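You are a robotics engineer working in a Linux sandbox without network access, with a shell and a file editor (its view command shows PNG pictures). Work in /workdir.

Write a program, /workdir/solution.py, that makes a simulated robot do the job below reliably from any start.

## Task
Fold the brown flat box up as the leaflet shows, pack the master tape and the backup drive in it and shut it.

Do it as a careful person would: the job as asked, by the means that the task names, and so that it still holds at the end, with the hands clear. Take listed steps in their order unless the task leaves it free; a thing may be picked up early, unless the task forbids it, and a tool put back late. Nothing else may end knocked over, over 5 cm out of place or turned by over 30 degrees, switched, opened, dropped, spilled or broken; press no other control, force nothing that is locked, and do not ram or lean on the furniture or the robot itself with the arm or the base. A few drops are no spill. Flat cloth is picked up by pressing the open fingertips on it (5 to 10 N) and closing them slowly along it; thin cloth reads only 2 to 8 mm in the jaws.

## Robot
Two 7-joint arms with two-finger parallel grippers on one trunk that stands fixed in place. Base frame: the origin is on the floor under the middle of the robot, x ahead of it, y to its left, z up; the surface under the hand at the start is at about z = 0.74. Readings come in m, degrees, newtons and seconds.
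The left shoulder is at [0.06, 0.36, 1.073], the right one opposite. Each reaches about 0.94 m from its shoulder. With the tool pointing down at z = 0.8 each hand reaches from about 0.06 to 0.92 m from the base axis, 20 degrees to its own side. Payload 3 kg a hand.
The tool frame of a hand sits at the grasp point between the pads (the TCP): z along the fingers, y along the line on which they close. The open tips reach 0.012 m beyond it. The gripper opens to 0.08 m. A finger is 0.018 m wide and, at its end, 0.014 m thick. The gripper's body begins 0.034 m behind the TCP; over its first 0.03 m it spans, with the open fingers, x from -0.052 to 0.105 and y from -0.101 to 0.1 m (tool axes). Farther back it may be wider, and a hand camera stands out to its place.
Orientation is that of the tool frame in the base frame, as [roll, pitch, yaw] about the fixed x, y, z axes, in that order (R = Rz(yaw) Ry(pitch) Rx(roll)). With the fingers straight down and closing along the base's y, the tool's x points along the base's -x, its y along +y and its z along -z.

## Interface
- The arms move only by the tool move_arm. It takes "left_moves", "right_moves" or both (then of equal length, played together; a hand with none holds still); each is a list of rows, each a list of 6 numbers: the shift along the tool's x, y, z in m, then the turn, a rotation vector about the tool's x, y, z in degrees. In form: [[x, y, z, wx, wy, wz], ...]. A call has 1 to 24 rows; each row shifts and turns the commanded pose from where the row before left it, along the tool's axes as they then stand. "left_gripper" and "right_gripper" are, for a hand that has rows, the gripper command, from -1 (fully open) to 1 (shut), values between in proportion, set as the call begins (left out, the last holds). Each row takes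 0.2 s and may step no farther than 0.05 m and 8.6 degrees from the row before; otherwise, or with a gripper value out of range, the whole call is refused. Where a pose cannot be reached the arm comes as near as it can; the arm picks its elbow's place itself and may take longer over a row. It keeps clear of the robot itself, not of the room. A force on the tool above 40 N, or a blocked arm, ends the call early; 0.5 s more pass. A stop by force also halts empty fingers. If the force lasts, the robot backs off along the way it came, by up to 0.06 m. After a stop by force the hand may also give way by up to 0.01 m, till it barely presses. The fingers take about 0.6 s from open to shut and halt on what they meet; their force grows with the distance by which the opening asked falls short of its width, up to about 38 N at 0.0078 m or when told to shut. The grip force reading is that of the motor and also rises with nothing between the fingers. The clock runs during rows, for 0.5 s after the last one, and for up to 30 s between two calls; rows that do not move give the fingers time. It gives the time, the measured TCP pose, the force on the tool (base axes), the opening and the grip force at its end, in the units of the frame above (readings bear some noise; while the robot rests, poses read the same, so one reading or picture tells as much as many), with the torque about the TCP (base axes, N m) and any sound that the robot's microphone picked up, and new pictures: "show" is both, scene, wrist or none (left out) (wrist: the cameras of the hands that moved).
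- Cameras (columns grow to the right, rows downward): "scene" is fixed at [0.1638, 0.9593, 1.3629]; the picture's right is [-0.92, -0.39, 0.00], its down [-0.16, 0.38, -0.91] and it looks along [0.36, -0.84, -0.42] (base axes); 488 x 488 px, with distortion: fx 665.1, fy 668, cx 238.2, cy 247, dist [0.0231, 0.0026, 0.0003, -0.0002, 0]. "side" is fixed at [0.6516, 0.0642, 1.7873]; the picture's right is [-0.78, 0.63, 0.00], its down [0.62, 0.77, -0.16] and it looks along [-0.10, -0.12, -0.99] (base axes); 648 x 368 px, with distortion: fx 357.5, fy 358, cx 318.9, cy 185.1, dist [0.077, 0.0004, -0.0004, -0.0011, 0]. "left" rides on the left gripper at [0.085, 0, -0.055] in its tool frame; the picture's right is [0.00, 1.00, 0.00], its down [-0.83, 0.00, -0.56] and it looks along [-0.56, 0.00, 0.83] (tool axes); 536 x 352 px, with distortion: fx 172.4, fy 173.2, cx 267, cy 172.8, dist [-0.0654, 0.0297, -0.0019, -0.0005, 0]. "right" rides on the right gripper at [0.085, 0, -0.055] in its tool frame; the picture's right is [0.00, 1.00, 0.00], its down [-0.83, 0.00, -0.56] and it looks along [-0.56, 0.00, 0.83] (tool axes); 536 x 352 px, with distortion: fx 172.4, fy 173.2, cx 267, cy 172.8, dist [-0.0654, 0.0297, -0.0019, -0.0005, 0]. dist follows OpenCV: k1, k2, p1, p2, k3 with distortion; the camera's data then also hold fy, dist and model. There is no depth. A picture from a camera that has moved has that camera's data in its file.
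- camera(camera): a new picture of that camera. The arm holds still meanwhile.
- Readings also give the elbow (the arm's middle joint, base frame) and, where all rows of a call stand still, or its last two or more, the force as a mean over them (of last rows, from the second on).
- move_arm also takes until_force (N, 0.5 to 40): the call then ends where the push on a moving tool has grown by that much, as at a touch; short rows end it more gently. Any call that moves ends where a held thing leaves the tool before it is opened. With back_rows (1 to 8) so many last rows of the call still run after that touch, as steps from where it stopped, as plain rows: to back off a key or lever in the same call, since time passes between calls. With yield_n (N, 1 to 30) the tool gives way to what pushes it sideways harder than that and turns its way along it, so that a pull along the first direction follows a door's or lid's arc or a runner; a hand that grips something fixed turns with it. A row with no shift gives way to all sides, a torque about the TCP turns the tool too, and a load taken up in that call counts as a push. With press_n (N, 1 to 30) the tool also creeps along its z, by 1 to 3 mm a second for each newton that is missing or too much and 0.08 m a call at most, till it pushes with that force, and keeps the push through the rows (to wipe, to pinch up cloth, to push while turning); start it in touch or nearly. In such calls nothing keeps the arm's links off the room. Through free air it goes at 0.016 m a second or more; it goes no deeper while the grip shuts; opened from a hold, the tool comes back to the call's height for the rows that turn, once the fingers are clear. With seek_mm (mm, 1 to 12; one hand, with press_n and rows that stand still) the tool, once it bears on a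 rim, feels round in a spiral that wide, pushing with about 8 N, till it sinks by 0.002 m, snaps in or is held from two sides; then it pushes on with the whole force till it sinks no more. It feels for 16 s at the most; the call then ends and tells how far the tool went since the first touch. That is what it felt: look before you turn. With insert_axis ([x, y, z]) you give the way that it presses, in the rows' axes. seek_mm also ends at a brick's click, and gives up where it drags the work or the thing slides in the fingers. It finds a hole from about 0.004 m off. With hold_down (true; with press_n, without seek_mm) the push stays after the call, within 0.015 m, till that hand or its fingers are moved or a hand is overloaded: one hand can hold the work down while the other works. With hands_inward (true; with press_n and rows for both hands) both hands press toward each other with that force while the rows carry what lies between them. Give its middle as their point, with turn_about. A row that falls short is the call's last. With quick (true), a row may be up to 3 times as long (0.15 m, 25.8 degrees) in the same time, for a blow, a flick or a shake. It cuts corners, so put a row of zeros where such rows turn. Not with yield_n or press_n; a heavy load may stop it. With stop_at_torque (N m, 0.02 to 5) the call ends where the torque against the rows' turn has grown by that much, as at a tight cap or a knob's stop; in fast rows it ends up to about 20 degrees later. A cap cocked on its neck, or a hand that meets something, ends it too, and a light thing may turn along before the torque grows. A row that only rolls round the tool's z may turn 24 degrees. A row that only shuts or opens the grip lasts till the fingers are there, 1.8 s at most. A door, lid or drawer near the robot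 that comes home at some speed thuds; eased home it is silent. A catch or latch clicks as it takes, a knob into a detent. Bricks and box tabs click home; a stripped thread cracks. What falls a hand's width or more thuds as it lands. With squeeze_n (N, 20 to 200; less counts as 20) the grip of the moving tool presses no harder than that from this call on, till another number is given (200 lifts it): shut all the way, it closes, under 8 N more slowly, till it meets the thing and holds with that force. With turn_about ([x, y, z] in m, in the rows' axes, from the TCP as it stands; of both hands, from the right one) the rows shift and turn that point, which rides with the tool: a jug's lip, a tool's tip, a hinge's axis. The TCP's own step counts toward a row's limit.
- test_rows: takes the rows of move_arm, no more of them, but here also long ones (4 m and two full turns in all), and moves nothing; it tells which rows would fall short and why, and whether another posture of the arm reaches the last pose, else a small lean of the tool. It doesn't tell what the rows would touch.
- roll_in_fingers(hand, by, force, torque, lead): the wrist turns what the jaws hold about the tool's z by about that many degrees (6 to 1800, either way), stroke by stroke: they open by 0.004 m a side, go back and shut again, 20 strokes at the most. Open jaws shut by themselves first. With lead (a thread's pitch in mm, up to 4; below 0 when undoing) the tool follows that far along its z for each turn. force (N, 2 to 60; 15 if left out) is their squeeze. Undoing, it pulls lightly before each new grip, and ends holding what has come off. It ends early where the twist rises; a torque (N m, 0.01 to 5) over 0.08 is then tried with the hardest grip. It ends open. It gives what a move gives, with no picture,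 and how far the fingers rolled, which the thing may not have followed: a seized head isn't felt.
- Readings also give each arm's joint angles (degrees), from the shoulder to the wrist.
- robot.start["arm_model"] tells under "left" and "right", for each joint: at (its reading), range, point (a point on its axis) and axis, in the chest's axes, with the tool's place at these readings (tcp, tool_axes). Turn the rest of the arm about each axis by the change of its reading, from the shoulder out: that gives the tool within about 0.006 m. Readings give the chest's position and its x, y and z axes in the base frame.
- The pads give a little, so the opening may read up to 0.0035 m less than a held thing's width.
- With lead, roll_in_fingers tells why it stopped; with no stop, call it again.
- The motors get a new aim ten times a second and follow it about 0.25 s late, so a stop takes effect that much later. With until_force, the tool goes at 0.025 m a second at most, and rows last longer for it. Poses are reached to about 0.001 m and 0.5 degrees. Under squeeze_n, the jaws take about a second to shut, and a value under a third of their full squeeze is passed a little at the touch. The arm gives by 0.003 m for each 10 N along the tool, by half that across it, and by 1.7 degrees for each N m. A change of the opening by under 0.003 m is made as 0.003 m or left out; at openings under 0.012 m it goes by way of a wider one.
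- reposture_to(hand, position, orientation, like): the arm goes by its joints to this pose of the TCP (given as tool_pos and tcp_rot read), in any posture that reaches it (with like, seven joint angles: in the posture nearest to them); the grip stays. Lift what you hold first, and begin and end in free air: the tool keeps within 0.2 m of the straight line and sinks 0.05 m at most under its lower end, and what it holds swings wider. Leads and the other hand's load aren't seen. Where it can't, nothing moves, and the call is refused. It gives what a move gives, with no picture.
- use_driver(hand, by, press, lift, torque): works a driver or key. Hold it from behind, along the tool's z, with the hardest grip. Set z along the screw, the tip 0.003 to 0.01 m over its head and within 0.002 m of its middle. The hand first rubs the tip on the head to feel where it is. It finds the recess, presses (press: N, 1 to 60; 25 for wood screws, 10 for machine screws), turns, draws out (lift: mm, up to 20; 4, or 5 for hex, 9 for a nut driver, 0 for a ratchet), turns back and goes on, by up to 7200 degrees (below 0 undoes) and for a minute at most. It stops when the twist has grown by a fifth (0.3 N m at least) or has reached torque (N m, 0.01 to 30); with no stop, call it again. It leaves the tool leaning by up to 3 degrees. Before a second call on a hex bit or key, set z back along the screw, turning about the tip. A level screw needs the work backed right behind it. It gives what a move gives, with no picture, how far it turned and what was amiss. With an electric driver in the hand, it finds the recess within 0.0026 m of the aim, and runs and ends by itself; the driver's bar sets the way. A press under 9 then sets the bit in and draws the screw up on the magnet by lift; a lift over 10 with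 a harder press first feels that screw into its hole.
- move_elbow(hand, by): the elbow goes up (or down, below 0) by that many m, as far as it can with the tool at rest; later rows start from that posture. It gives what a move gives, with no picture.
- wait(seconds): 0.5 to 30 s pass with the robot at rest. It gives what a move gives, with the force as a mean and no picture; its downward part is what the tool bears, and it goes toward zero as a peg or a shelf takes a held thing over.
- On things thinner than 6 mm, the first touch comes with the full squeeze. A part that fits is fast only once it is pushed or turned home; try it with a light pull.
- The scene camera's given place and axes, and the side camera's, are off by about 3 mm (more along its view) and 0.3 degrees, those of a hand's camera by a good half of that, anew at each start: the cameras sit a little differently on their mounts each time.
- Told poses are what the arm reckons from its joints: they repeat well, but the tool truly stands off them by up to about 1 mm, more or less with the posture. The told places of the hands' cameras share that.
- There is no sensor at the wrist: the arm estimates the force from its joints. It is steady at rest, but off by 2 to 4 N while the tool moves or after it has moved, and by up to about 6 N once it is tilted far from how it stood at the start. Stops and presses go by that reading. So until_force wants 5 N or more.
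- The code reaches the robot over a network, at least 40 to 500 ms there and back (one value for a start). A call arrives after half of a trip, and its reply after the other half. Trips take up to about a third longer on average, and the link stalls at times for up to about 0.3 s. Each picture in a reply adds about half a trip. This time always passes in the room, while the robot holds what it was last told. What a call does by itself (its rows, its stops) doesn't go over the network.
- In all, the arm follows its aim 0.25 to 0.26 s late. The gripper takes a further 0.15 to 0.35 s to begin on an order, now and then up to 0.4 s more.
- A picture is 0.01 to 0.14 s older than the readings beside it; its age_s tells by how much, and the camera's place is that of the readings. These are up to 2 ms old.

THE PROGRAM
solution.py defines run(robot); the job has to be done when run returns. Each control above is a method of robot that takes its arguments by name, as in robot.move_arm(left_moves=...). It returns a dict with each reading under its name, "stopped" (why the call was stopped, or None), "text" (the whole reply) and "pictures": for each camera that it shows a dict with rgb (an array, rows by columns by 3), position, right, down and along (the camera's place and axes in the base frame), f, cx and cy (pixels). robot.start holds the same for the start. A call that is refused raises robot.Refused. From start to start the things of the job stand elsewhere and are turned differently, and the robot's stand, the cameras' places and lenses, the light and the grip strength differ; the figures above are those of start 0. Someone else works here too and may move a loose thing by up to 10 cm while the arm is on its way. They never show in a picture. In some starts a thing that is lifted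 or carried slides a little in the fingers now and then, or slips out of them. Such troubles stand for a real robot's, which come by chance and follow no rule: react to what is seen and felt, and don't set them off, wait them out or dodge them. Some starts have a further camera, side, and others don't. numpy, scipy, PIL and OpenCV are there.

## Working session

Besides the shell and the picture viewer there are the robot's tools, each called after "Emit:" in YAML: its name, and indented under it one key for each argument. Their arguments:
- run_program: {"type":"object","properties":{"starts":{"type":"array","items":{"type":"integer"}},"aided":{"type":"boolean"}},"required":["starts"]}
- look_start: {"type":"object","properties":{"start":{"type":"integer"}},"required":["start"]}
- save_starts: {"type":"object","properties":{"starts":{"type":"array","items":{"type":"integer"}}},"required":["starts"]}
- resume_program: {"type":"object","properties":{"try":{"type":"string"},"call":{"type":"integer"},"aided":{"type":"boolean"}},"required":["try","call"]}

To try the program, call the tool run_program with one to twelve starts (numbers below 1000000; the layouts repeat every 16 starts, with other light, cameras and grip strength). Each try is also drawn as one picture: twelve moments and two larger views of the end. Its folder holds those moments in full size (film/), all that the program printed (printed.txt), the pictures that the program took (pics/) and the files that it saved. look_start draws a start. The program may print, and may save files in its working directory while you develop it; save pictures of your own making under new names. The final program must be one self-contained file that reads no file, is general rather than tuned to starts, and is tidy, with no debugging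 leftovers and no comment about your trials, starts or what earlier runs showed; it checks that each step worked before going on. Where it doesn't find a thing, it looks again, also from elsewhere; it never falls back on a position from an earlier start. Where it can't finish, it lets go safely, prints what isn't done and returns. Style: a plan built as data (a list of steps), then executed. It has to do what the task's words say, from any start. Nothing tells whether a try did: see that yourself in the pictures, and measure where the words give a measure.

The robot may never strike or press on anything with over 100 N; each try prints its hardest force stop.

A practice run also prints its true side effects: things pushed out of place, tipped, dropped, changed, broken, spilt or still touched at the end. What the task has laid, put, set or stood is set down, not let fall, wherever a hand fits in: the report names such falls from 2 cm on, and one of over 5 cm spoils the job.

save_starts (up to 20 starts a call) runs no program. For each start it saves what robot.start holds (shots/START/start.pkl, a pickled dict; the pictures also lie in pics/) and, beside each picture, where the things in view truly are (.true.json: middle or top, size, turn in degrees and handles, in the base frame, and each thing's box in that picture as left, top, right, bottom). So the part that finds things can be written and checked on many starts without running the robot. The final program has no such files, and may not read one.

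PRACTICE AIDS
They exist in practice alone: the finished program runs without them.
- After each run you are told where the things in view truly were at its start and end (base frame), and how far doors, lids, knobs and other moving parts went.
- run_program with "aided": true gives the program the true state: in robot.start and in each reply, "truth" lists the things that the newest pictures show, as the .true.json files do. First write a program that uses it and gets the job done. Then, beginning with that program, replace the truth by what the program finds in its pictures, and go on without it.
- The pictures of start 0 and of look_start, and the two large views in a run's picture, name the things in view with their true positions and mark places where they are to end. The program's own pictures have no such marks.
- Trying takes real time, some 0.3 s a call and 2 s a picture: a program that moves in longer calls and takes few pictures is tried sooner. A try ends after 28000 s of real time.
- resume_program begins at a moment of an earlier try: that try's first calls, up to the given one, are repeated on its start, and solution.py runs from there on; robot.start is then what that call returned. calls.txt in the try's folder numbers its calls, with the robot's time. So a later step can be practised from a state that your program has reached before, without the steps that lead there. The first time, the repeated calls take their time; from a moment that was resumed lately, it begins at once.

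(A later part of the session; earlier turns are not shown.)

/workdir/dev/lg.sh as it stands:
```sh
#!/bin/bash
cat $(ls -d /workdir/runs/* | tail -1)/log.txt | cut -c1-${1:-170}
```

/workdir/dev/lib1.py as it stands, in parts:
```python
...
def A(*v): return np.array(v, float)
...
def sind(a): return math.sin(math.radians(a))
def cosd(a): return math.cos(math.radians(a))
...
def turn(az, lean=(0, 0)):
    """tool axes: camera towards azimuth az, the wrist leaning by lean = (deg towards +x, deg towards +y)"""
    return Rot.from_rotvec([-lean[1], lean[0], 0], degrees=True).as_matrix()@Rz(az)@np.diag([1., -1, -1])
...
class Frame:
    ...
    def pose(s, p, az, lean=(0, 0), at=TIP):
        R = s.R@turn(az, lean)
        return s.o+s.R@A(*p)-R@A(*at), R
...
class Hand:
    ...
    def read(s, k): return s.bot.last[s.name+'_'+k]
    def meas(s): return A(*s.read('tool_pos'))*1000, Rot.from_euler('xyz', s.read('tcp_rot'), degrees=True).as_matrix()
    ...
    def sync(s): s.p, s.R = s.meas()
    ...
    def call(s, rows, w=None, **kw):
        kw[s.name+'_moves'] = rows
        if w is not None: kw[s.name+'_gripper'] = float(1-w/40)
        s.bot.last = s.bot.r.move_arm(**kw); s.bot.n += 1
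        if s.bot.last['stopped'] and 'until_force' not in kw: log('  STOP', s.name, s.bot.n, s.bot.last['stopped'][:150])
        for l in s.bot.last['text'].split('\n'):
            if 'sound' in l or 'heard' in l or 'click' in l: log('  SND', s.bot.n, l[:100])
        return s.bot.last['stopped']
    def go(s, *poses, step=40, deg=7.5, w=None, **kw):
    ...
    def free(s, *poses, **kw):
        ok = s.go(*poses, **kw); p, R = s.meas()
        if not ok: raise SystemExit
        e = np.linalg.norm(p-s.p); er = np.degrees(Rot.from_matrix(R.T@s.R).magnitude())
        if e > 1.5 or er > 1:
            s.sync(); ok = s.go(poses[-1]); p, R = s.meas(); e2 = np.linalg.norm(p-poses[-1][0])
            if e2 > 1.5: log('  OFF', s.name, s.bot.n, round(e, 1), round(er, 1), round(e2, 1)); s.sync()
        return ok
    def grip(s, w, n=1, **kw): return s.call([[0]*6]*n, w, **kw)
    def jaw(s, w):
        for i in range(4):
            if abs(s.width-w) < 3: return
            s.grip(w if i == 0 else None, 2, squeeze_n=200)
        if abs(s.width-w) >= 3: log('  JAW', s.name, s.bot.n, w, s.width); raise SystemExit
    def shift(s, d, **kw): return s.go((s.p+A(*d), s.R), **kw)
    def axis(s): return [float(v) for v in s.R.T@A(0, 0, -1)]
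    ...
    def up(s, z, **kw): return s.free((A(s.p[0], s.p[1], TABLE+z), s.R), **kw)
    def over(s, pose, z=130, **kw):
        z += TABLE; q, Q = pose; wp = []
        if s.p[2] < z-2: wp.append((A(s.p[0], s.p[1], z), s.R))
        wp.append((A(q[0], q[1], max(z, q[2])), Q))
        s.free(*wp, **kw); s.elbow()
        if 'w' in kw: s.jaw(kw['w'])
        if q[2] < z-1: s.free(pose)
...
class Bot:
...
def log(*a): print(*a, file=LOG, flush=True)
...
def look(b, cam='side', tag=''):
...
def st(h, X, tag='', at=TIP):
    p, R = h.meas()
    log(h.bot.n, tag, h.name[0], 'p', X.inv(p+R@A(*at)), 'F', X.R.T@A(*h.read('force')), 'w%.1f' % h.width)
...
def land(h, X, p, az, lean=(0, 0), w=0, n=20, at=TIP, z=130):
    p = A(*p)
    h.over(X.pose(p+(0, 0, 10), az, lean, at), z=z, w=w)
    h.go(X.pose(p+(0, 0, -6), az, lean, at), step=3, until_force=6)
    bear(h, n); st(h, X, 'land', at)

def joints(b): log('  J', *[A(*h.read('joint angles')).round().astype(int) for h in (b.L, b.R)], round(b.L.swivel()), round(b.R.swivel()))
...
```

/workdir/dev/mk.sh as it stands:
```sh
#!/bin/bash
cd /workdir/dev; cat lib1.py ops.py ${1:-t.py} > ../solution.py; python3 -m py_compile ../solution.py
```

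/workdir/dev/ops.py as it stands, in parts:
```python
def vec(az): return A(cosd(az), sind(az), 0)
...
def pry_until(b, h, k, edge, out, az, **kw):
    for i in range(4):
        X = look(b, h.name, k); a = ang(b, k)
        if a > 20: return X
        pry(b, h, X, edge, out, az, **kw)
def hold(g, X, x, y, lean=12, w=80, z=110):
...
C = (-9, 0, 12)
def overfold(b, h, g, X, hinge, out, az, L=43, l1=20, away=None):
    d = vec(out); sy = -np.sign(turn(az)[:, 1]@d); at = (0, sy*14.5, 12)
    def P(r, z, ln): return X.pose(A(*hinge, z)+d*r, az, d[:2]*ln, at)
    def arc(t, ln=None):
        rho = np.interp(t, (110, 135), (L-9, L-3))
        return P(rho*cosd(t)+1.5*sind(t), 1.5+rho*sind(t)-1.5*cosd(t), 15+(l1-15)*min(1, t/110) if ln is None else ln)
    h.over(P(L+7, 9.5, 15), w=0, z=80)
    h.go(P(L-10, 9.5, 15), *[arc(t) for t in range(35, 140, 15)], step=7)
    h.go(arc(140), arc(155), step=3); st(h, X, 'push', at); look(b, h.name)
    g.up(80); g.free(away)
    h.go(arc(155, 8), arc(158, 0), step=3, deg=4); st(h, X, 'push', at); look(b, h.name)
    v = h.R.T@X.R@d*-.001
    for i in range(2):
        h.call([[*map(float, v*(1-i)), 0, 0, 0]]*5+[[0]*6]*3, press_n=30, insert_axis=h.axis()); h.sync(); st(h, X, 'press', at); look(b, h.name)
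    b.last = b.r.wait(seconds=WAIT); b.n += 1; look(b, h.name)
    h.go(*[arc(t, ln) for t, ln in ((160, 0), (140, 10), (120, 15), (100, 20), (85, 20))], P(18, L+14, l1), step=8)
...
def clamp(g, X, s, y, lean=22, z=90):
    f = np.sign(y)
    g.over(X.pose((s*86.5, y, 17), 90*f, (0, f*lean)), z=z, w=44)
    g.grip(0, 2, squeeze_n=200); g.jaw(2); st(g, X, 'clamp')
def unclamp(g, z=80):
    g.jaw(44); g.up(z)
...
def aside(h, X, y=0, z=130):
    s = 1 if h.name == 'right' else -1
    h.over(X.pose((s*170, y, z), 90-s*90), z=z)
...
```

```bash
cd /workdir; ls shots/0 shots/0/pics; python3 - <<'E'
import json,glob
for k in range(16):
    T={}
    for f in glob.glob(f'shots/{k}/pics/*.true.json'):
        for t in json.load(open(f))['things']: T.setdefault(t['name'],t)
    if k==0: print(list(T)); print(T['brown flat box'],T['master tape'],T['brown flat box lid'] if 'brown flat box lid' in T else '')
    def s(n):
        t=T.get(n); 
        return '%4d %4d %4d'%(t['centre'][0]*1000,t['centre'][1]*1000,t['yaw']) if t else '      -       '
    print(k,'box',s('brown flat box'),'| tape',s('master tape'),'| drive',s('backup drive'),'| side' if glob.glob(f'shots/{k}/pics/*side.png') else '|')
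E
ls tmp/m_*; cat tmp/maps.py | head -40
```

```text
shots/0:
pics
start.pkl

shots/0/pics:
000_left.json
000_left.png
000_left.true.json
000_right.json
000_right.png
000_right.true.json
000_scene.json
000_scene.png
000_scene.true.json
000_side.json
000_side.png
000_side.true.json
['brown flat box', 'master tape', 'brown flat box inside', 'backup drive', 'brown strip knob', 'orange fader cap', 'yellow key cap', 'purple strip knob', 'white strip knob', 'red key cap', 'green strip knob', 'brown flat box right side', 'brown flat box right back ear', 'brown flat box right front ear', 'brown flat box back wall']
{'name': 'brown flat box', 'centre': [0.578, -0.058, 0.741], 'size': [0.173, 0.153, 0.003], 'yaw': -84.0, 'tilt': 0, 'foot_top_z': [0.74, 0.743], 'box': [272, 155, 351, 234]} {'name': 'master tape', 'centre': [0.588, 0.163, 0.748], 'size': [0.08, 0.056, 0.017], 'yaw': -59.0, 'tilt': 0, 'foot_top_z': [0.74, 0.757], 'box': [341, 241, 374, 271]} 
0 box  578  -58  -84 | tape  588  163  -59 | drive  759  183   74 | side
1 box  517  -51 -124 | tape  708  113  129 | drive  480  165   -7 | side
2 box  469 -132  -87 | tape  426  209   96 | drive  634  104 -165 | side
3 box  509 -211 -103 | tape  421   37  -40 | drive  578    4 -110 | side
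4 box  399 -129  -87 | tape  345  124  133 | drive  634  172 -158 | side
5 box  533  -95  -93 | tape  445  182  120 | drive  591  129   99 | side
6 box  502  -24  -88 | tape  464  205 -174 | drive  598  250   88 | side
7 box  533  -47  -93 | tape  555  146  -15 | drive  780  147 -132 | side
8 box  581 -195  -88 | tape  615    3  -29 | drive  731   43   87 | side
9 box  508 -149  153 | tape  330   54  -43 | drive  626   68   83 | side
10 box  530  -40 -106 | tape  394  157   11 | drive  562  208   60 | side
11 box  541  -73  -88 | tape  408  219   -4 | drive  604  164  -24 | side
12 box  426  -99  -68 | tape  457  114 -167 | drive  639  129  164 | side
13 box  485 -162 -105 | tape  490   45  116 | drive  630    5 -174 | side
14 box  599 -245  -76 | tape  457  -38  150 | drive  657   11  121 | side
15 box  522  -26 -107 | tape  433  242 -119 | drive  608  198   93 | side
tmp/m_left.png
tmp/m_right.png
tmp/m_scene.png
tmp/m_side.png
import pickle,cv2,numpy as np,glob,json
def proj(c,P):
    d=P-c['position']; x=d@c['right']/(d@c['along']); y=d@c['down']/(d@c['along']); r2=x*x+y*y; k=c['dist']; g=1+k[0]*r2+k[1]*r2*r2
    return c['cx']+c['f']*(x*g+2*k[2]*x*y+k[3]*(r2+2*x*x)), c['cy']+c['fy']*(y*g+k[2]*(r2+2*y*y)+2*k[3]*x*y)
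s=0.0025; ims=[]
for st in range(16):
    S=pickle.load(open(f'shots/{st}/start.pkl','rb')); c=S['pictures']['side']
    X,Y=np.meshgrid(np.arange(1.1,0.15,-s),np.arange(0.45,-0.65,-s),indexing='ij')
    P=np.dstack([X,Y,X*0+0.742])
    x,y=proj(c,P); im=cv2.remap(c['rgb'][:,:,::-1].copy(),x.astype('f4'),y.astype('f4'),cv2.INTER_CUBIC)
    im=np.clip(im*1.3,0,255).astype('u1')
    for u in range(2,11):
        for v in range(-6,5):
            cv2.circle(im,(int((0.45-v/10)/s),int((1.1-u/10)/s)),3 if (u,v)==(5,0) else 1,(255,0,0),-1)
    cv2.putText(im,str(st),(5,20),0,0.7,(0,255,255),2); ims.append(im)
cv2.imwrite('tmp/a.png',np.vstack([np.hstack(ims[i:i+4]) for i in range(0,16,4)]))
```

```bash
cd /workdir; python3 tmp/maps.py; for k in 0 1 2 3; do ls shots/$k/pics | grep png | tr '\n' ' '; done
```

```text
000_left.png 000_right.png 000_scene.png 000_side.png 000_left.png 000_right.png 000_scene.png 000_side.png 000_left.png 000_right.png 000_scene.png 000_side.png 000_left.png 000_right.png 000_scene.png 000_side.png 
```

View /workdir/tmp/a.png

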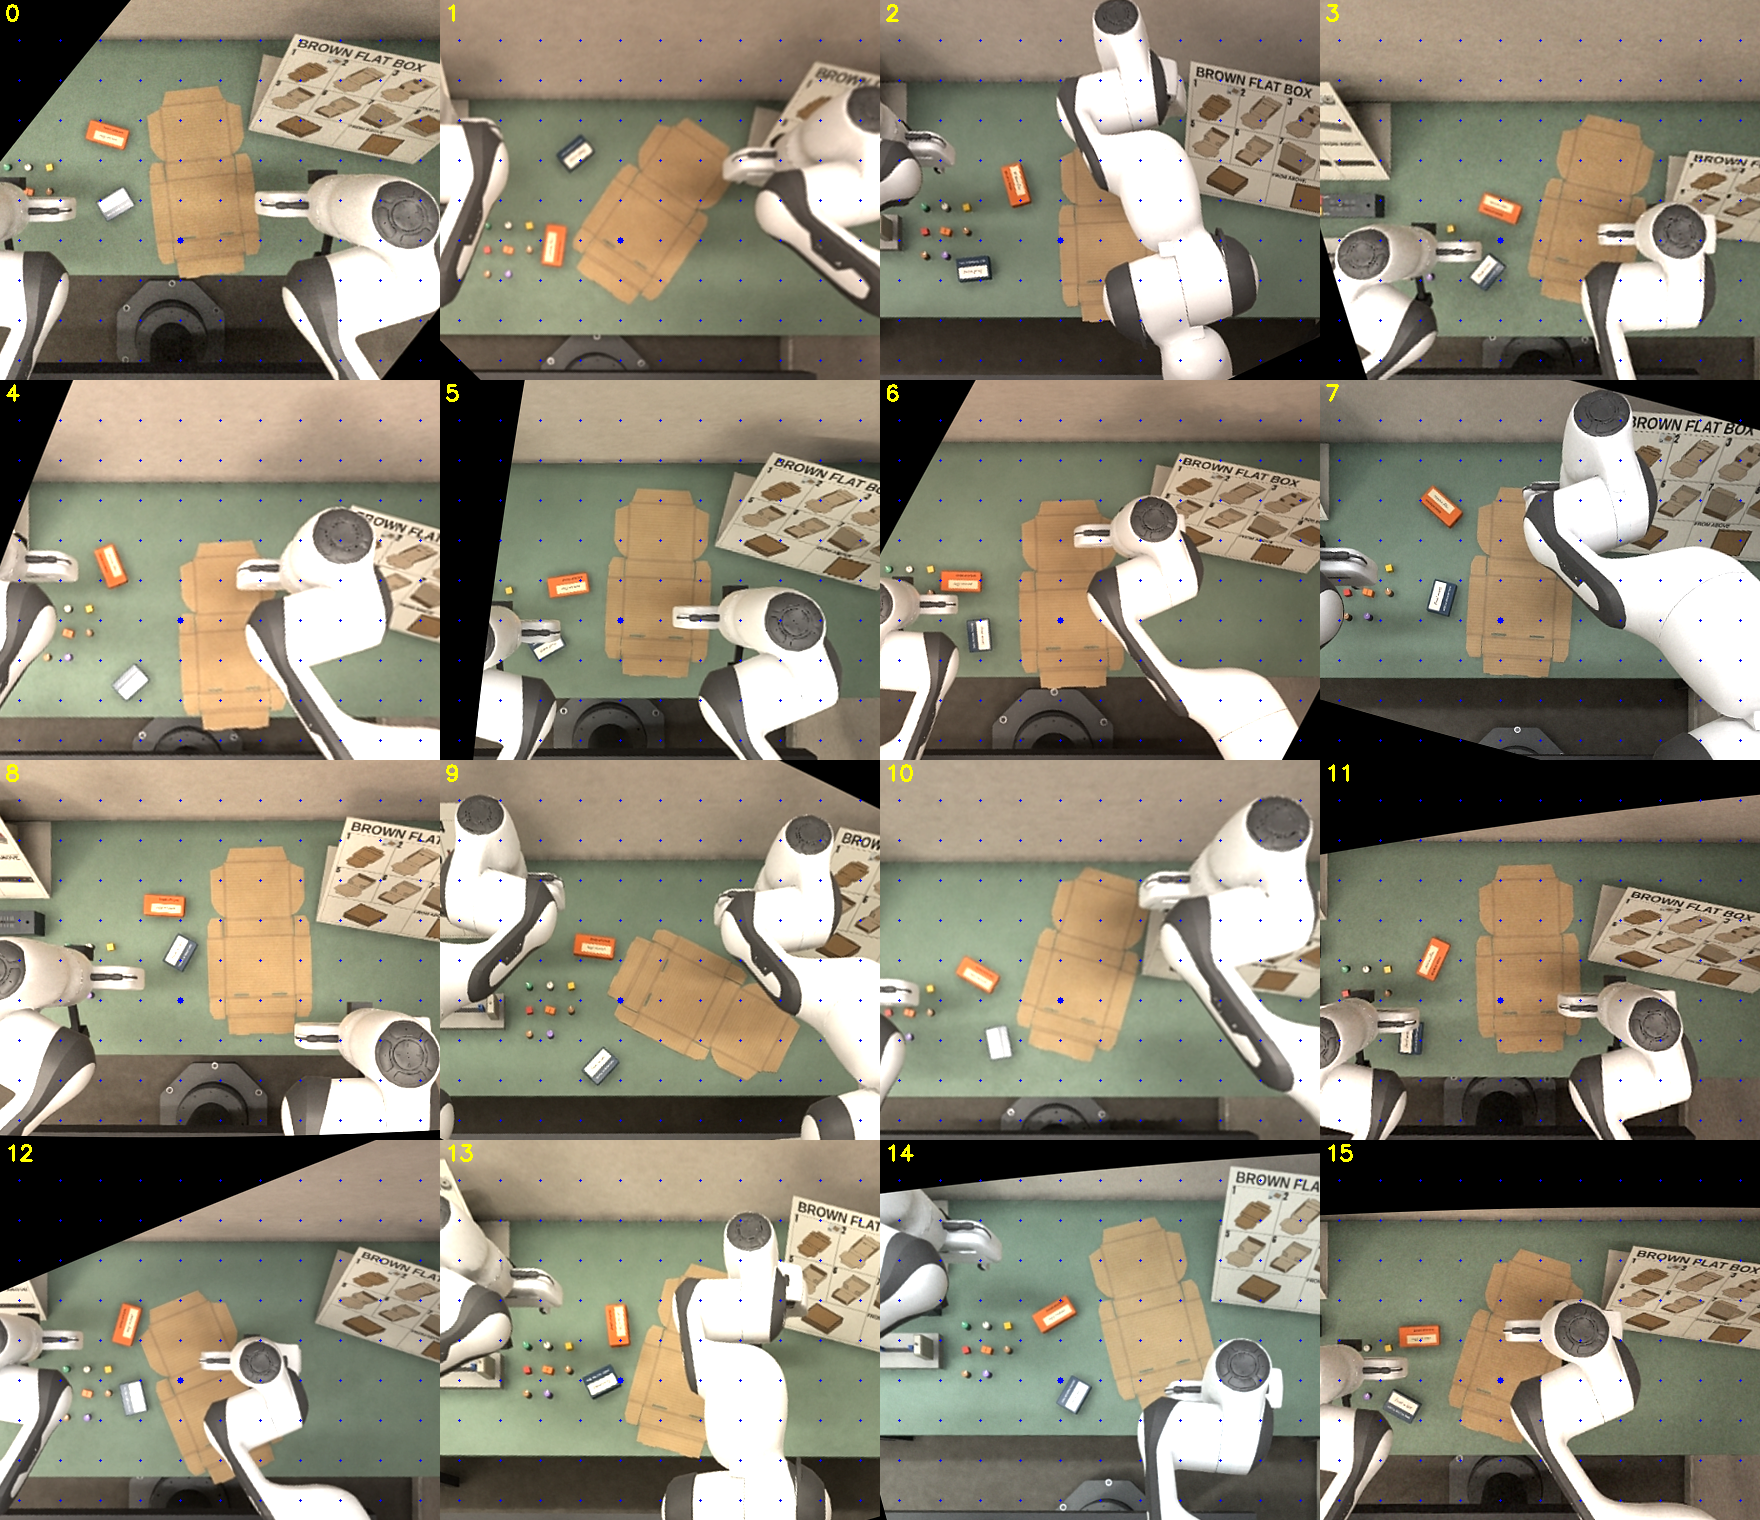

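```bash
cd /workdir/dev && python3 - <<'E'
s=open('ops.py').read()
a=s.index('def overfold'); e=s.index('def ear')
s=s[:a]+'''def holdat(g, X, xy, az, lean=12, z=110):
    land(g, X, (*xy, 3), az, vec(az)[:2]*lean, w=80, n=23, at=(9, 0, 12), z=z)
def overfold(b, h, g, X, hinge, out, az, L=43, l1=20, away=None, end=None):
    d = vec(out); sy = -np.sign(turn(az)[:, 1]@d); at = (0, sy*14.5, 12)
    def P(r, z, ln): return X.pose(A(*hinge, z)+d*r, az, d[:2]*ln, at)
    def arc(t, ln=None):
        rho = np.interp(t, (110, 135), (L-9, L-3 if end is None else L-6))
        return P(rho*cosd(t)+1.5*sind(t), 1.5+rho*sind(t)-1.5*cosd(t), 15+(l1-15)*min(1, t/110) if ln is None else ln)
    h.over(P(L+7, 9.5, 15), w=0, z=80)
    h.go(P(L-10, 9.5, 15), *[arc(t) for t in range(35, 140, 15)], step=7)
    if end:
        h.go(arc(140), arc(155, 18), arc(end, 12), step=3); st(h, X, 'push', at); look(b, h.name)
        h.go(*[arc(t, ln) for t, ln in ((150, 15), (120, 20), (100, 20), (85, 20))], P(18, L+14, l1), step=8); g.up(80); g.free(away)
        return
    h.go(arc(140), arc(155), step=3); st(h, X, 'push', at); look(b, h.name)
    g.up(80); g.free(away)
    h.go(arc(155, 8), arc(158, 0), step=3, deg=4); st(h, X, 'push', at); look(b, h.name)
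    v = h.R.T@X.R@d*-.001
    for i in range(2):
        h.call([[*map(float, v*(1-i)), 0, 0, 0]]*5+[[0]*6]*3, press_n=30, insert_axis=h.axis()); h.sync(); st(h, X, 'press', at); look(b, h.name)
    h.go(*[arc(t, ln) for t, ln in ((160, 0), (140, 10), (120, 15), (100, 20), (85, 20))], P(18, L+14, l1), step=8)
'''+s[e:]
s=s.replace("        if a > 20: return X\n","        if a > 16: return X\n")
open('ops.py','w').write(s)
E
cat > t.py <<'E'
def run(robot):
    b = Bot(robot); L, R = b.L, b.R
    X = look(b, 'right'); aside(R, X, -60); aside(L, X); L.over(X.pose((-100, 100, 110), 90), z=110)
    clamp(L, X, -1, 42); X = Frame(470, -50, -90); L.go(X.pose((-86.5, 42, 17), 90, (0, 22)), step=10, deg=2); unclamp(L); X = look(b, 'left')
    aside(L, X, 150); L.over(X.pose((-90, 180, 110), -90)); log('== moved', b.n)
    X = pry_until(b, L, 'LW', (-116, 180), 180, -90, last=((0, 8, 3),)); L.over(X.pose((-160, 180, 100), -90), z=100)
    R.over(X.pose((90, 170, 110), -90))
    X = pry_until(b, R, 'RW', (116, 175), 0, -90, last=((0, 8, 3),)); log('== pried', b.n)
    R.over(X.pose((70, 150, 130), -90)); R.over(X.pose((50, 170, 130), 0))
    holdat(R, X, (50, 190), 0); overfold(b, L, R, X, (-82.3, 185), 180, -90, L=33.7, away=X.pose((80, 150, 130), 0), end=170); X = look(b, 'left'); log('== LW', b.n)
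    R.over(X.pose((130, 170, 110), -90), z=110); L.over(X.pose((-100, 190, 110), 180), z=110)
    holdat(L, X, (-50, 190), 180); overfold(b, R, L, X, (82.3, 175), 0, -90, L=33.7, away=X.pose((-100, 200, 110), 180), end=170); X = look(b, 'right'); log('== RW', b.n)
    R.over(X.pose((130, 60, 110), -90), z=110); L.over(X.pose((-20, 260, 110), 180), z=110)
    X = pry_until(b, L, 'LF', (-20, 296.5), 90, 180, last=((0, 8, 3),)); log('== pried', b.n)
    L.over(X.pose((-20, 320, 110), 180), z=110)
    holdat(R, X, (0, 135), -90); overfold(b, L, R, X, (-20, 262.5), 90, 180, L=34, away=X.pose((100, 0, 110), -90), end=174); X = look(b, 'left'); log('== LF', b.n)
E
./mk.sh
```

```text
(no output)
```

Emit:
resume_program:
  try: "042_start0"
  call: 286
  aided: true

```text
start 0: the program ran to its end; ended at 557 s after 119 calls; force stops 0; side effects: masters box lid is still touched; picture: runs/043_start0/film.png
truly, at the start (base frame, m): brown flat box middle [0.578, -0.058, 0.741], turned -84.0 degrees; master tape middle [0.588, 0.163, 0.748], turned -59.0 degrees; brown flat box inside top [0.58, -0.058, 0.743], turned -84.0 degrees; backup drive middle [0.759, 0.183, 0.749], turned 74.0 degrees; brown strip knob middle [0.618, 0.326, 0.749], turned -80.0 degrees; orange fader cap middle [0.618, 0.378, 0.748], turned -105.0 degrees; yellow key cap middle [0.678, 0.326, 0.747], turned -78.0 degrees; purple strip knob middle [0.558, 0.378, 0.749], turned -110.0 degrees; white strip knob middle [0.678, 0.378, 0.749], turned -65.0 degrees; red key cap middle [0.618, 0.43, 0.747], turned -78.0 degrees; brown strip knob middle [0.558, 0.43, 0.749], turned -125.0 degrees; green strip knob middle [0.678, 0.43, 0.749], turned -45.0 degrees; brown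 flat box right side middle [0.59, -0.166, 0.741], turned to 0.0 degrees (shut 90.0, open 0.0); brown flat box right back ear middle [0.687, -0.154, 0.741], turned to 0.0 degrees (shut 90.0, open 0.0); brown flat box right front ear middle [0.49, -0.177, 0.741], turned to -0.0 degrees (shut 90.0, open 0.0); brown flat box back wall middle [0.676, -0.047, 0.741], turned to -0.0 degrees (shut 90.0, open 0.0)
truly, at the end (base frame, m): brown flat box middle [0.456, -0.039, 0.741], turned -87.0 degrees; master tape middle [0.588, 0.163, 0.748], turned -59.0 degrees; brown flat box inside top [0.458, -0.039, 0.743], turned -87.0 degrees; backup drive middle [0.759, 0.183, 0.749], turned 74.0 degrees; brown flat box back wall middle [0.554, -0.035, 0.741], turned to -0.1 degrees (shut 90.0, open 0.0); brown flat box lid middle [0.647, -0.03, 0.741], turned to 0.2 degrees (shut 90.0, open 0.0); brown flat box left back ear middle [0.531, 0.026, 0.763], turned to 79.1 degrees (shut 90.0, open 0.0); brown flat box right back ear middle [0.535, -0.098, 0.763], turned to 84.3 degrees (shut 90.0, open 0.0); brown flat box left lid wing middle [0.646, 0.055, 0.757], turned to 78.4 degrees (shut 90.0, open 0.0); brown flat box right lid wing middle [0.654, -0.115, 0.757], turned to 78.6 degrees (shut 90.0, open 0.0); brown flat box lid flap middle [0.735, -0.026, 0.747], turned to 20.4 degrees (shut 90.0, open 0.0); brown flat box left side middle [0.452, 0.047, 0.763], turned to 90.8 degrees (shut 90.0, open 0.0); brown flat box right side middle [0.46, -0.126, 0.763], turned to 90.9 degrees (shut 90.0, open 0.0); brown flat box inner wall middle [0.386, -0.043, 0.764], turned to 91.2 degrees (shut 90.0, open 0.0); brown flat box wall top middle [0.383, -0.043, 0.785], turned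 to 87.8 degrees (shut 90.0, open 0.0); brown flat box front wall middle [0.379, -0.043, 0.763], turned to 89.3 degrees (shut 90.0, open 0.0)
truly, parts that move: brown flat box right side turns from 90 (shut) to 0 (open) degrees: 0 at the start, 0 to 90.9 on the way, 90.9 at the end; brown flat box right back ear turns from 90 (shut) to 0 (open) degrees: 0 at the start, 0 to 84.6 on the way, 84.3 at the end; brown flat box right front ear turns from 90 (shut) to 0 (open) degrees: -0 at the start, -0 to 89.8 on the way, 89.6 at the end; brown flat box back wall turns from 90 (shut) to 0 (open) degrees: -0 at the start, -0.8 to 0.1 on the way, -0.1 at the end; brown flat box inner wall turns from 90 (shut) to 0 (open) degrees: 100.8 at the start, 90.9 to 110.3 on the way, 91.2 at the end; brown flat box front wall turns from 90 (shut) to 0 (open) degrees: 89.1 at the start, 89.1 to 90.4 on the way, 89.3 at the end; brown flat box wall top turns from 90 (shut) to 0 (open) degrees: 71.8 at the start, 69.7 to 89.7 on the way, 87.8 at the end; brown flat box left side turns from 90 (shut) to 0 (open) degrees: 90.9 at the start, 90.8 to 90.9 on the way, 90.8 at the end
```

```bash
/workdir/dev/lg.sh | sed -E 's/ (LS|RS|LBE|RBE|LFE|RFE|FW|WT|IW)=[-0-9]+//g'
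```

```text
LOOK 1  box 530 -48 y-85 t0
7 clamp l p [-86.3  42.7  15.8] F [-1.3  0.1  1.5] w2.4
LOOK 11  box 471 -50 y-90 t0
  ELB left 14 31 -> 50 0.0 [ 0.4 -0.1 -0.3]
== moved 15
LOOK 16 LW box 471 -50 y-90 t0
22 roll 5.7 g17 l p [-74.6 182.    6.3] F [-4.8 -2.5 17.9] w71.1
23 roll 13.5 g16 l p [-72.7 181.9  11.5] F [-4.9 -4.3 26.7] w67.9
24 roll 21.9 g0 l p [-67.6 182.1  14.5] F [ 4.4  0.4 19.1] w44.8
LOOK 27 LW box 469 -43 y-90 t0 LW=14
34 roll 6.4 g12 l p [-75.5 181.5   6.9] F [-3.8 -1.5 16. ] w63.7
35 roll 14.3 g14 l p [-73.1 181.6  11.9] F [-4.4 -4.6 26.4] w57.7
36 roll 22.5 g8 l p [-70.2 181.7  16.4] F [ 0.6 -2.1 20.1] w44.4
LOOK 39 LW box 467 -47 y-91 t0 LW=37 LF=1
LOOK 44 RW box 467 -47 y-91 t0 LW=37 LF=1
50 roll 5.7 g15 r p [ 74.6 176.2   7.2] F [ 4.3 -4.  18.2] w70.7
51 roll 13.8 g18 r p [ 72.6 176.6  12.7] F [ 3.7 -4.  25.4] w66.5
52 roll 20.4 g12 r p [ 70.3 176.5  17.9] F [ 2.2 -1.7 24.6] w59.2
LOOK 55 RW box 466 -37 y-88 t0 RW=22 LW=37 LF=1
== pried 55
65 land r p [ 50.6 190.    3. ] F [ 3.7 -8.  22.9] w79.8
  OFF left 67 1.8 0.1 1.7
71 push l p [-58.3 187.2  17.8] F [-15.6  -3.7  15.1] w0.0
LOOK 72  box 467 -37 y-88 t0 LW=146 RW=22 LF=1
LOOK 76  box 467 -37 y-88 t0 LW=78 RW=22 LF=1
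== LW 76
84 land l p [-48.8 190.4   2. ] F [-5.9 -3.  21.3] w80.1
89 push r p [ 58.9 177.6  17.5] F [15.7 -3.9 14.3] w0.0
LOOK 90  box 469 -37 y-88 t0 RW=146 LW=78 LF=1
LOOK 94  box 468 -37 y-88 t0 RW=79 LW=78 LF=1
== RW 94
LOOK 97 LF box 468 -37 y-88 t0 LF=1 LW=78 RW=79
103 roll 6.8 g15 l p [-19.4 259.7   7.2] F [ 0.3  5.4 15.7] w63.7
104 roll 14.5 g17 l p [-20.  258.4  11.5] F [-4.5  3.6 25. ] w58.4
105 roll 23.3 g11 l p [-19.9 257.   17.2] F [-1.7  2.7 23.1] w49.3
LOOK 108 LF box 456 -39 y-87 t0 LF=20 LW=78 RW=79
== pried 108
117 land r p [ -0.  135.3   3. ] F [ 6.9 -3.7 22.5] w80.1
  SHORT left 118 38 ['stops so far: 1, the hardest at 40 N']
left hand would fall short: row 1 (row 1: the arm is stretched; short by 0.036 m and 13.0 degrees; no clear posture reaches the last pose from here; it does with the tool
  J [ 13  81  54  28 -53  83 -51] [-13  56  46 108 -76  40  77] 53 38
```

```bash
cd /workdir/dev && python3 - <<'E'
s=open('ops.py').read()
a=s.index('def overfold'); e=s.index('def ear')
s=s[:a]+'''def servo(h, pose, cap=33, n=4):
    for i in range(n):
        e = pose[0]-h.meas()[0]; room = (cap-np.linalg.norm(h.read('force')))/3
        if np.linalg.norm(e) < .7 or room < .5: break
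        if not h.shift(e*min(1.3, room/np.linalg.norm(e)), step=2): break
def overfold(b, h, X, hinge, out, az, L=43, lean=15, end=160):
    d = vec(out); sy = -np.sign(turn(az)[:, 1]@d); at = (0, sy*14.5, 12)
    def P(r, z): return X.pose(A(*hinge, z)+d*r, az, d[:2]*lean, at)
    def arc(t):
        rho = np.interp(t, (100, 125), (L-9, L)); over = np.interp(t, (120, 140), (0, 6))
        return P(rho*cosd(t)+1.5*sind(t)-over*cosd(lean), 1.5+rho*sind(t)-1.5*cosd(t)+over*sind(lean))
    h.over(P(L+7, 2+29*sind(lean)), w=0, z=80)
    h.go(P(L-10, 9.5), *[arc(t) for t in range(35, 140, 15)], step=7)
    h.go(arc(140), arc(150), arc(end), step=3); st(h, X, 'push', at); look(b, h.name)
    servo(h, arc(end)); st(h, X, 'servo', at); look(b, h.name)
    h.go(*[arc(t) for t in (150, 140, 125, 110, 95, 80)], P(18, L+14), step=8)
'''+s[e:]
open('ops.py','w').write(s)
E
cat > t.py <<'E'
def run(robot):
    b = Bot(robot); L, R = b.L, b.R
    X = look(b, 'left'); L.over(X.pose((-120, 130, 130), 90), z=130)
    clamp(L, X, -1, 42); X = Frame(410, -30, -90); L.go(X.pose((-86.5, 42, 17), 90, (0, 22)), step=10, deg=2); unclamp(L); X = look(b, 'left')
    L.over(X.pose((-20, 300, 110), 180), z=110)
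    holdat(R, X, (0, 125), -90); overfold(b, L, X, (-20, 262.5), 90, 180, L=34, end=164); R.over(X.pose((45, -60, 110), 0)); X = look(b, 'left'); log('== LF', b.n)
E
./mk.sh
```

```text
(no output)
```

Emit:
resume_program:
  try: "043_start0"
  call: 394
  aided: true

```text
start 0: the program ran to its end; ended at 571 s after 22 calls; force stops 0; side effects: masters box lid is still touched; picture: runs/044_start0/film.png
truly, at the start (base frame, m): brown flat box middle [0.578, -0.058, 0.741], turned -84.0 degrees; master tape middle [0.588, 0.163, 0.748], turned -59.0 degrees; brown flat box inside top [0.58, -0.058, 0.743], turned -84.0 degrees; backup drive middle [0.759, 0.183, 0.749], turned 74.0 degrees; brown strip knob middle [0.618, 0.326, 0.749], turned -80.0 degrees; orange fader cap middle [0.618, 0.378, 0.748], turned -105.0 degrees; yellow key cap middle [0.678, 0.326, 0.747], turned -78.0 degrees; purple strip knob middle [0.558, 0.378, 0.749], turned -110.0 degrees; white strip knob middle [0.678, 0.378, 0.749], turned -65.0 degrees; red key cap middle [0.618, 0.43, 0.747], turned -78.0 degrees; brown strip knob middle [0.558, 0.43, 0.749], turned -125.0 degrees; green strip knob middle [0.678, 0.43, 0.749], turned -45.0 degrees; brown flat box right side middle [0.59, -0.166, 0.741], turned to 0.0 degrees (shut 90.0, open 0.0); brown flat box right back ear middle [0.687, -0.154, 0.741], turned to 0.0 degrees (shut 90.0, open 0.0); brown flat box right front ear middle [0.49, -0.177, 0.741], turned to -0.0 degrees (shut 90.0, open 0.0); brown flat box back wall middle [0.676, -0.047, 0.741], turned to -0.0 degrees (shut 90.0, open 0.0)
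truly, at the end (base frame, m): brown flat box middle [0.411, -0.029, 0.742], turned -90.0 degrees; master tape middle [0.588, 0.163, 0.748], turned -59.0 degrees; brown flat box inside top [0.413, -0.029, 0.743], turned -90.0 degrees; backup drive middle [0.759, 0.183, 0.749], turned 74.0 degrees; brown flat box back wall middle [0.509, -0.028, 0.742], turned to -0.4 degrees (shut 90.0, open 0.0); brown flat box lid middle [0.602, -0.028, 0.741], turned to 0.3 degrees (shut 90.0, open 0.0); brown flat box lid flap middle [0.69, -0.028, 0.747], turned to 20.4 degrees (shut 90.0, open 0.0); brown flat box right back ear middle [0.487, -0.09, 0.763], turned to 84.3 degrees (shut 90.0, open 0.0); brown flat box left back ear middle [0.489, 0.034, 0.763], turned to 79.1 degrees (shut 90.0, open 0.0); brown flat box right lid wing middle [0.605, -0.113, 0.757], turned to 78.5 degrees (shut 90.0, open 0.0); brown flat box left lid wing middle [0.605, 0.057, 0.757], turned to 78.4 degrees (shut 90.0, open 0.0); brown flat box right side middle [0.411, -0.115, 0.763], turned to 90.9 degrees (shut 90.0, open 0.0); brown flat box left side middle [0.411, 0.058, 0.763], turned to 90.8 degrees (shut 90.0, open 0.0); brown flat box inner wall middle [0.341, -0.029, 0.764], turned to 91.2 degrees (shut 90.0, open 0.0); brown flat box wall top middle [0.337, -0.029, 0.785], turned to 87.8 degrees (shut 90.0, open 0.0); brown flat box front wall middle [0.334, -0.029, 0.763], turned to 89.3 degrees (shut 90.0, open 0.0)
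truly, parts that move: brown flat box right side turns from 90 (shut) to 0 (open) degrees: 0 at the start, 0 to 90.9 on the way, 90.9 at the end; brown flat box right back ear turns from 90 (shut) to 0 (open) degrees: 0 at the start, 0 to 84.5 on the way, 84.3 at the end; brown flat box right front ear turns from 90 (shut) to 0 (open) degrees: -0 at the start, -0 to -0 on the way, -0 at the end; brown flat box back wall turns from 90 (shut) to 0 (open) degrees: -0 at the start, -0.4 to 0.1 on the way, -0.4 at the end; brown flat box wall top turns from 90 (shut) to 0 (open) degrees: 88.1 at the start, 87.8 to 88.1 on the way, 87.8 at the end; brown flat box inner wall turns from 90 (shut) to 0 (open) degrees: 90.9 at the start, 90.9 to 91.2 on the way, 91.2 at the end; brown flat box front wall turns from 90 (shut) to 0 (open) degrees: 89.3 at the start, 89.3 to 89.3 on the way, 89.3 at the end; brown flat box left side turns from 90 (shut) to 0 (open) degrees: 90.9 at the start, 90.8 to 90.9 on the way, 90.8 at the end
```

```bash
/workdir/dev/lg.sh | sed -E 's/ (LS|RS|LBE|RBE|LFE|RFE|FW|WT|IW)=[-0-9]+//g'
```

```text
LOOK 1  box 456 -39 y-87 t0 LF=20 LW=78 RW=79
6 clamp l p [-87.2  42.5  16.4] F [-0.5 -0.4  1.1] w2.4
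LOOK 10  box 410 -29 y-90 t0 RW=78 LW=78 LF=20
17 land r p [  0.  125.    2.9] F [ 5.1 -2.7 22.6] w80.1
  OFF left 19 5.7 1.7 5.4
  ELB left 20 -140 -> 34 0.3 [-0.2 -0.1  0. ]
  SHORT left 21 55 ['stops so far: 1, the hardest at 40 N']
left hand would fall short: row 1 (row 1: the arm is stretched; short by 0.046 m and 1.0 degrees; no clear posture reaches the last pose from here; it does with the tool 
  J [ 18  83  38  24 -31  90 -58] [-13  52  47 116 -80  39  88] -142 36
```

```bash
cd /workdir/dev && python3 - <<'E'
s=open('ops.py').read()
s=s.replace("""    h.over(P(L+7, 2+29*sind(lean)), w=0, z=80)
    h.go(P(L-10, 9.5), *[arc(t) for t in range(35, 140, 15)], step=7)
""","""    z0 = 2+29*sind(lean)
    h.over(P(L+5, z0), w=0, z=60)
    h.go(P(L-3, z0), P(.73*L, .68*L-8), *[arc(t) for t in range(50, 140, 15)], step=7)
""")
open('ops.py','w').write(s)
E
cat > t.py <<'E'
def run(robot):
    b = Bot(robot); L, R = b.L, b.R
    X = look(b, 'left')
    L.over(X.pose((-50, 280, 110), 180), z=110); joints(b)
    holdat(R, X, (0, 105), -90); overfold(b, L, X, (-48, 262.5), 90, 180, L=34, end=164, lean=6); R.over(X.pose((45, -60, 110), 0)); X = look(b, 'left'); log('== LF', b.n)
E
./mk.sh
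```

```text
(no output)
```

Emit:
resume_program:
  try: "044_start0"
  call: 404
  aided: true

```text
start 0: the program ran to its end; ended at 589 s after 24 calls; force stops 1, the hardest at 40 N; side effects: none; picture: runs/045_start0/film.png
truly, at the start (base frame, m): brown flat box middle [0.578, -0.058, 0.741], turned -84.0 degrees; master tape middle [0.588, 0.163, 0.748], turned -59.0 degrees; brown flat box inside top [0.58, -0.058, 0.743], turned -84.0 degrees; backup drive middle [0.759, 0.183, 0.749], turned 74.0 degrees; brown strip knob middle [0.618, 0.326, 0.749], turned -80.0 degrees; orange fader cap middle [0.618, 0.378, 0.748], turned -105.0 degrees; yellow key cap middle [0.678, 0.326, 0.747], turned -78.0 degrees; purple strip knob middle [0.558, 0.378, 0.749], turned -110.0 degrees; white strip knob middle [0.678, 0.378, 0.749], turned -65.0 degrees; red key cap middle [0.618, 0.43, 0.747], turned -78.0 degrees; brown strip knob middle [0.558, 0.43, 0.749], turned -125.0 degrees; green strip knob middle [0.678, 0.43, 0.749], turned -45.0 degrees; brown flat box right side middle [0.59, -0.166, 0.741], turned to 0.0 degrees (shut 90.0, open 0.0); brown flat box right back ear middle [0.687, -0.154, 0.741], turned to 0.0 degrees (shut 90.0, open 0.0); brown flat box right front ear middle [0.49, -0.177, 0.741], turned to -0.0 degrees (shut 90.0, open 0.0); brown flat box back wall middle [0.676, -0.047, 0.741], turned to -0.0 degrees (shut 90.0, open 0.0)
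truly, at the end (base frame, m): brown flat box middle [0.415, -0.027, 0.741], turned -90.0 degrees; master tape middle [0.588, 0.163, 0.748], turned -59.0 degrees; brown flat box inside top [0.417, -0.027, 0.743], turned -90.0 degrees; backup drive middle [0.759, 0.183, 0.749], turned 74.0 degrees; brown flat box lid flap middle [0.683, -0.028, 0.758], turned to 72.5 degrees (shut 90.0, open 0.0); brown flat box wall top middle [0.341, -0.027, 0.785], turned to 87.8 degrees (shut 90.0, open 0.0); brown flat box inner wall middle [0.345, -0.027, 0.764], turned to 91.3 degrees (shut 90.0, open 0.0); brown flat box front wall middle [0.338, -0.027, 0.763], turned to 89.3 degrees (shut 90.0, open 0.0); brown flat box left lid wing middle [0.609, 0.058, 0.757], turned to 78.4 degrees (shut 90.0, open 0.0); brown flat box right side middle [0.415, -0.113, 0.763], turned to 90.9 degrees (shut 90.0, open 0.0); brown flat box lid middle [0.606, -0.028, 0.742], turned to 0.0 degrees (shut 90.0, open 0.0); brown flat box right lid wing middle [0.609, -0.113, 0.757], turned to 78.5 degrees (shut 90.0, open 0.0); brown flat box right back ear middle [0.49, -0.089, 0.763], turned to 84.3 degrees (shut 90.0, open 0.0); brown flat box left side middle [0.415, 0.059, 0.763], turned to 90.8 degrees (shut 90.0, open 0.0); brown flat box left back ear middle [0.493, 0.035, 0.763], turned to 79.1 degrees (shut 90.0, open 0.0); brown flat box back wall middle [0.513, -0.027, 0.741], turned to -0.0 degrees (shut 90.0, open 0.0)
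truly, parts that move: brown flat box right side turns from 90 (shut) to 0 (open) degrees: 0 at the start, 0 to 90.9 on the way, 90.9 at the end; brown flat box right back ear turns from 90 (shut) to 0 (open) degrees: 0 at the start, 0 to 84.3 on the way, 84.3 at the end; brown flat box right front ear turns from 90 (shut) to 0 (open) degrees: -0 at the start, -0 to -0 on the way, -0 at the end; brown flat box back wall turns from 90 (shut) to 0 (open) degrees: -0 at the start, -0.4 to -0 on the way, -0 at the end; brown flat box lid flap turns from 90 (shut) to 0 (open) degrees: 20.4 at the start, 20.4 to 166.3 on the way, 72.5 at the end; brown flat box lid turns from 90 (shut) to 0 (open) degrees: 0.2 at the start, 0 to 3.6 on the way, 0 at the end; brown flat box left lid wing turns from 90 (shut) to 0 (open) degrees: 78.4 at the start, 78.4 to 78.4 on the way, 78.4 at the end; brown flat box right lid wing turns from 90 (shut) to 0 (open) degrees: 78.6 at the start, 78.5 to 78.6 on the way, 78.5 at the end
```

```bash
/workdir/dev/lg.sh | sed -E 's/ (LS|RS|LBE|RBE|LFE|RFE|FW|WT|IW)=[-0-9]+//g'
```

```text
LOOK 1  box 410 -29 y-90 t0 RW=78 LW=78 LF=20
  J [ -9  58  52  82 -48  63 -38] [-47  40  68 131 -54  47  57] 42 37
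  ELB right 4 33 -> 46 0.0 [ 0.1  0.3 -0.3]
9 land r p [ -0.9 105.2   2.9] F [ 6.8 -5.5 23.7] w79.8
  STOP left 13 stopped in row 7 (left hand): the force on the tool passed its limit at 40 N (the readings are from after the stop); the commanded pose is now the mea
13 push l p [-47.7 231.   27. ] F [-0.  -1.6  4.5] w2.4
LOOK 14  box 413 -28 y-90 t0 LF=136 LW=78 RW=78
18 servo l p [-48.4 224.4  12.8] F [-0.7  3.2  2.7] w0.0
LOOK 19  box 413 -28 y-90 t0 LF=164 LW=78 RW=78
LOOK 24  box 415 -27 y-90 t0 LF=72 LW=78 RW=78
== LF 24
```

```bash
cd /workdir/dev && python3 - <<'E'
s=open('ops.py').read()
s=s.replace("""        rho = np.interp(t, (100, 125), (L-9, L)); over = np.interp(t, (120, 140), (0, 6))
        return P(rho*cosd(t)+1.5*sind(t)-over*cosd(lean), 1.5+rho*sind(t)-1.5*cosd(t)+over*sind(lean))
""","""        rho = np.interp(t, (100, 125), (L-9, L-7))
        return P(rho*cosd(t)+1.5*sind(t), 1.5+rho*sind(t)-1.5*cosd(t))
""")
s=s.replace("(150, 140, 125, 110, 95, 80)], P(18, L+14), step=8)","(150, 135, 120, 105, 90, 75)], P(18, L+14), step=8)")
s+='''def lift(b, h, X, x=-20):
    def G(a, lean):
        p = A(0, 76.5, 1.5)+43*A(0, cosd(a*.6), sind(a*.6))+143*A(0, cosd(a), sind(a))+16*A(0, -sind(a), cosd(a))
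        return X.pose((x, *p[1:]), 180, (0, -lean))
    h.over(G(0, 0), w=40, z=80); h.grip(0, 3, squeeze_n=20); h.jaw(2)
    h.go(*[G(a, a*.8) for a in (10, 20, 30, 40, 50, 58)], step=15); st(h, X, 'lift'); look(b, 'side')
    h.go(*[G(a, a*.8) for a in (45, 30, 18)], step=15); st(h, X, 'lower'); look(b, 'side')
    h.jaw(40); h.shift(h.R[:, 2]*-35); look(b, 'side')
'''
open('ops.py','w').write(s)
E
cat > t.py <<'E'
def run(robot):
    b = Bot(robot); L, R = b.L, b.R
    X = look(b, 'left')
    overfold(b, L, X, (-48, 262.5), 90, 180, L=34, end=168, lean=6); X = look(b, 'left'); R.over(X.pose((45, -60, 110), 0)); X = look(b, 'left'); log('== LF', b.n)
    R.over(X.pose((45, -73, 20), 0), w=40); R.grip(0, 3, squeeze_n=200); R.jaw(9); st(R, X, 'clamp')
    lift(b, L, X)
E
./mk.sh
```

```text
(no output)
```

Emit:
resume_program:
  try: "045_start0"
  call: 413
  aided: true

```text
start 0: the program ran to its end; ended at 603 s after 28 calls; force stops 0; side effects: masters box front is still touched; masters box inner is still touched; picture: runs/046_start0/film.png
truly, at the start (base frame, m): brown flat box middle [0.578, -0.058, 0.741], turned -84.0 degrees; master tape middle [0.588, 0.163, 0.748], turned -59.0 degrees; brown flat box inside top [0.58, -0.058, 0.743], turned -84.0 degrees; backup drive middle [0.759, 0.183, 0.749], turned 74.0 degrees; brown strip knob middle [0.618, 0.326, 0.749], turned -80.0 degrees; orange fader cap middle [0.618, 0.378, 0.748], turned -105.0 degrees; yellow key cap middle [0.678, 0.326, 0.747], turned -78.0 degrees; purple strip knob middle [0.558, 0.378, 0.749], turned -110.0 degrees; white strip knob middle [0.678, 0.378, 0.749], turned -65.0 degrees; red key cap middle [0.618, 0.43, 0.747], turned -78.0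 degrees; brown strip knob middle [0.558, 0.43, 0.749], turned -125.0 degrees; green strip knob middle [0.678, 0.43, 0.749], turned -45.0 degrees; brown flat box right side middle [0.59, -0.166, 0.741], turned to 0.0 degrees (shut 90.0, open 0.0); brown flat box right back ear middle [0.687, -0.154, 0.741], turned to 0.0 degrees (shut 90.0, open 0.0); brown flat box right front ear middle [0.49, -0.177, 0.741], turned to -0.0 degrees (shut 90.0, open 0.0); brown flat box back wall middle [0.676, -0.047, 0.741], turned to -0.0 degrees (shut 90.0, open 0.0)
truly, at the end (base frame, m): brown flat box middle [0.411, -0.029, 0.741], turned -90.0 degrees; master tape middle [0.588, 0.163, 0.748], turned -59.0 degrees; brown flat box inside top [0.412, -0.029, 0.743], turned -90.0 degrees; backup drive middle [0.759, 0.183, 0.749], turned 74.0 degrees; brown flat box right front ear middle [0.337, -0.088, 0.763], turned to 89.6 degrees (shut 90.0, open 0.0); brown flat box inner wall middle [0.341, -0.029, 0.764], turned to 94.5 degrees (shut 90.0, open 0.0); brown flat box front wall middle [0.334, -0.029, 0.763], turned to 89.7 degrees (shut 90.0, open 0.0); brown flat box wall top middle [0.337, -0.029, 0.785], turned to 86.2 degrees (shut 90.0, open 0.0); brown flat box lid flap middle [0.665, -0.03, 0.799], turned to 83.8 degrees (shut 90.0, open 0.0); brown flat box right side middle [0.411, -0.116, 0.763], turned to 90.9 degrees (shut 90.0, open 0.0); brown flat box lid middle [0.599, -0.03, 0.762], turned to 16.2 degrees (shut 90.0, open 0.0); brown flat box left lid wing middle [0.597, 0.056, 0.778], turned to 78.4 degrees (shut 90.0, open 0.0); brown flat box right lid wing middle [0.597, -0.115, 0.778], turned to 78.5 degrees (shut 90.0, open 0.0); brown flat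 box right back ear middle [0.486, -0.091, 0.763], turned to 84.3 degrees (shut 90.0, open 0.0); brown flat box left side middle [0.411, 0.057, 0.763], turned to 90.1 degrees (shut 90.0, open 0.0); brown flat box back wall middle [0.509, -0.029, 0.742], turned to 0.0 degrees (shut 90.0, open 0.0)
truly, parts that move: brown flat box right side turns from 90 (shut) to 0 (open) degrees: 0 at the start, 0 to 90.9 on the way, 90.9 at the end; brown flat box right back ear turns from 90 (shut) to 0 (open) degrees: 0 at the start, 0 to 84.3 on the way, 84.3 at the end; brown flat box right front ear turns from 90 (shut) to 0 (open) degrees: -0 at the start, -0 to 89.6 on the way, 89.6 at the end; brown flat box back wall turns from 90 (shut) to 0 (open) degrees: -0 at the start, -0.4 to 15.1 on the way, 0 at the end; brown flat box left back ear turns from 90 (shut) to 0 (open) degrees: 79.1 at the start, 79.1 to 79.6 on the way, 79.6 at the end; brown flat box left side turns from 90 (shut) to 0 (open) degrees: 90.8 at the start, 90.1 to 90.8 on the way, 90.1 at the end; brown flat box right lid wing turns from 90 (shut) to 0 (open) degrees: 78.5 at the start, 78.5 to 78.5 on the way, 78.5 at the end; brown flat box wall top turns from 90 (shut) to 0 (open) degrees: 87.8 at the start, 86.2 to 87.8 on the way, 86.2 at the end
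```

```bash
/workdir/dev/lg.sh | sed -E 's/ (LS|RS|LBE|RBE|LFE|RFE|FW|WT|IW)=[-0-9]+//g'
```

```text
LOOK 1  box 410 -29 y-90 t0 LW=78 RW=78 LF=20
5 push l p [-48.2 236.6  10.6] F [-1.5 -1.4  6.3] w0.0
LOOK 6  box 410 -29 y-90 t0 LF=162 LW=78 RW=78
8 servo l p [-48.1 236.4   8.9] F [-0.5 -2.   4.1] w0.0
LOOK 9  box 410 -29 y-90 t0 LF=165 LW=78 RW=78
LOOK 11  box 410 -29 y-90 t0 LF=91 LW=78 RW=78
LOOK 15  box 410 -29 y-90 t0 LF=91 LW=78 RW=78
== LF 15
18 clamp r p [ 45.2 -72.8  20. ] F [ 0.1 -1.9  0.5] w9.5
22 lift l p [-20.  174.1 154.9] F [ 0.   2.4 -0.7] w2.8
LOOK 23  box 411 -29 y-90 t2 LF=75 LID=45 LW=78 RW=78 BW=15
24 lower l p [-20.  249.6  68.9] F [ 1.5 -0.7  1.2] w2.8
LOOK 25  box 411 -29 y-90 t0 LF=84 LID=19 LW=78 RW=78 BW=1
LOOK 28  box 411 -29 y-90 t0 LF=84 LID=16 LW=78 RW=78
```

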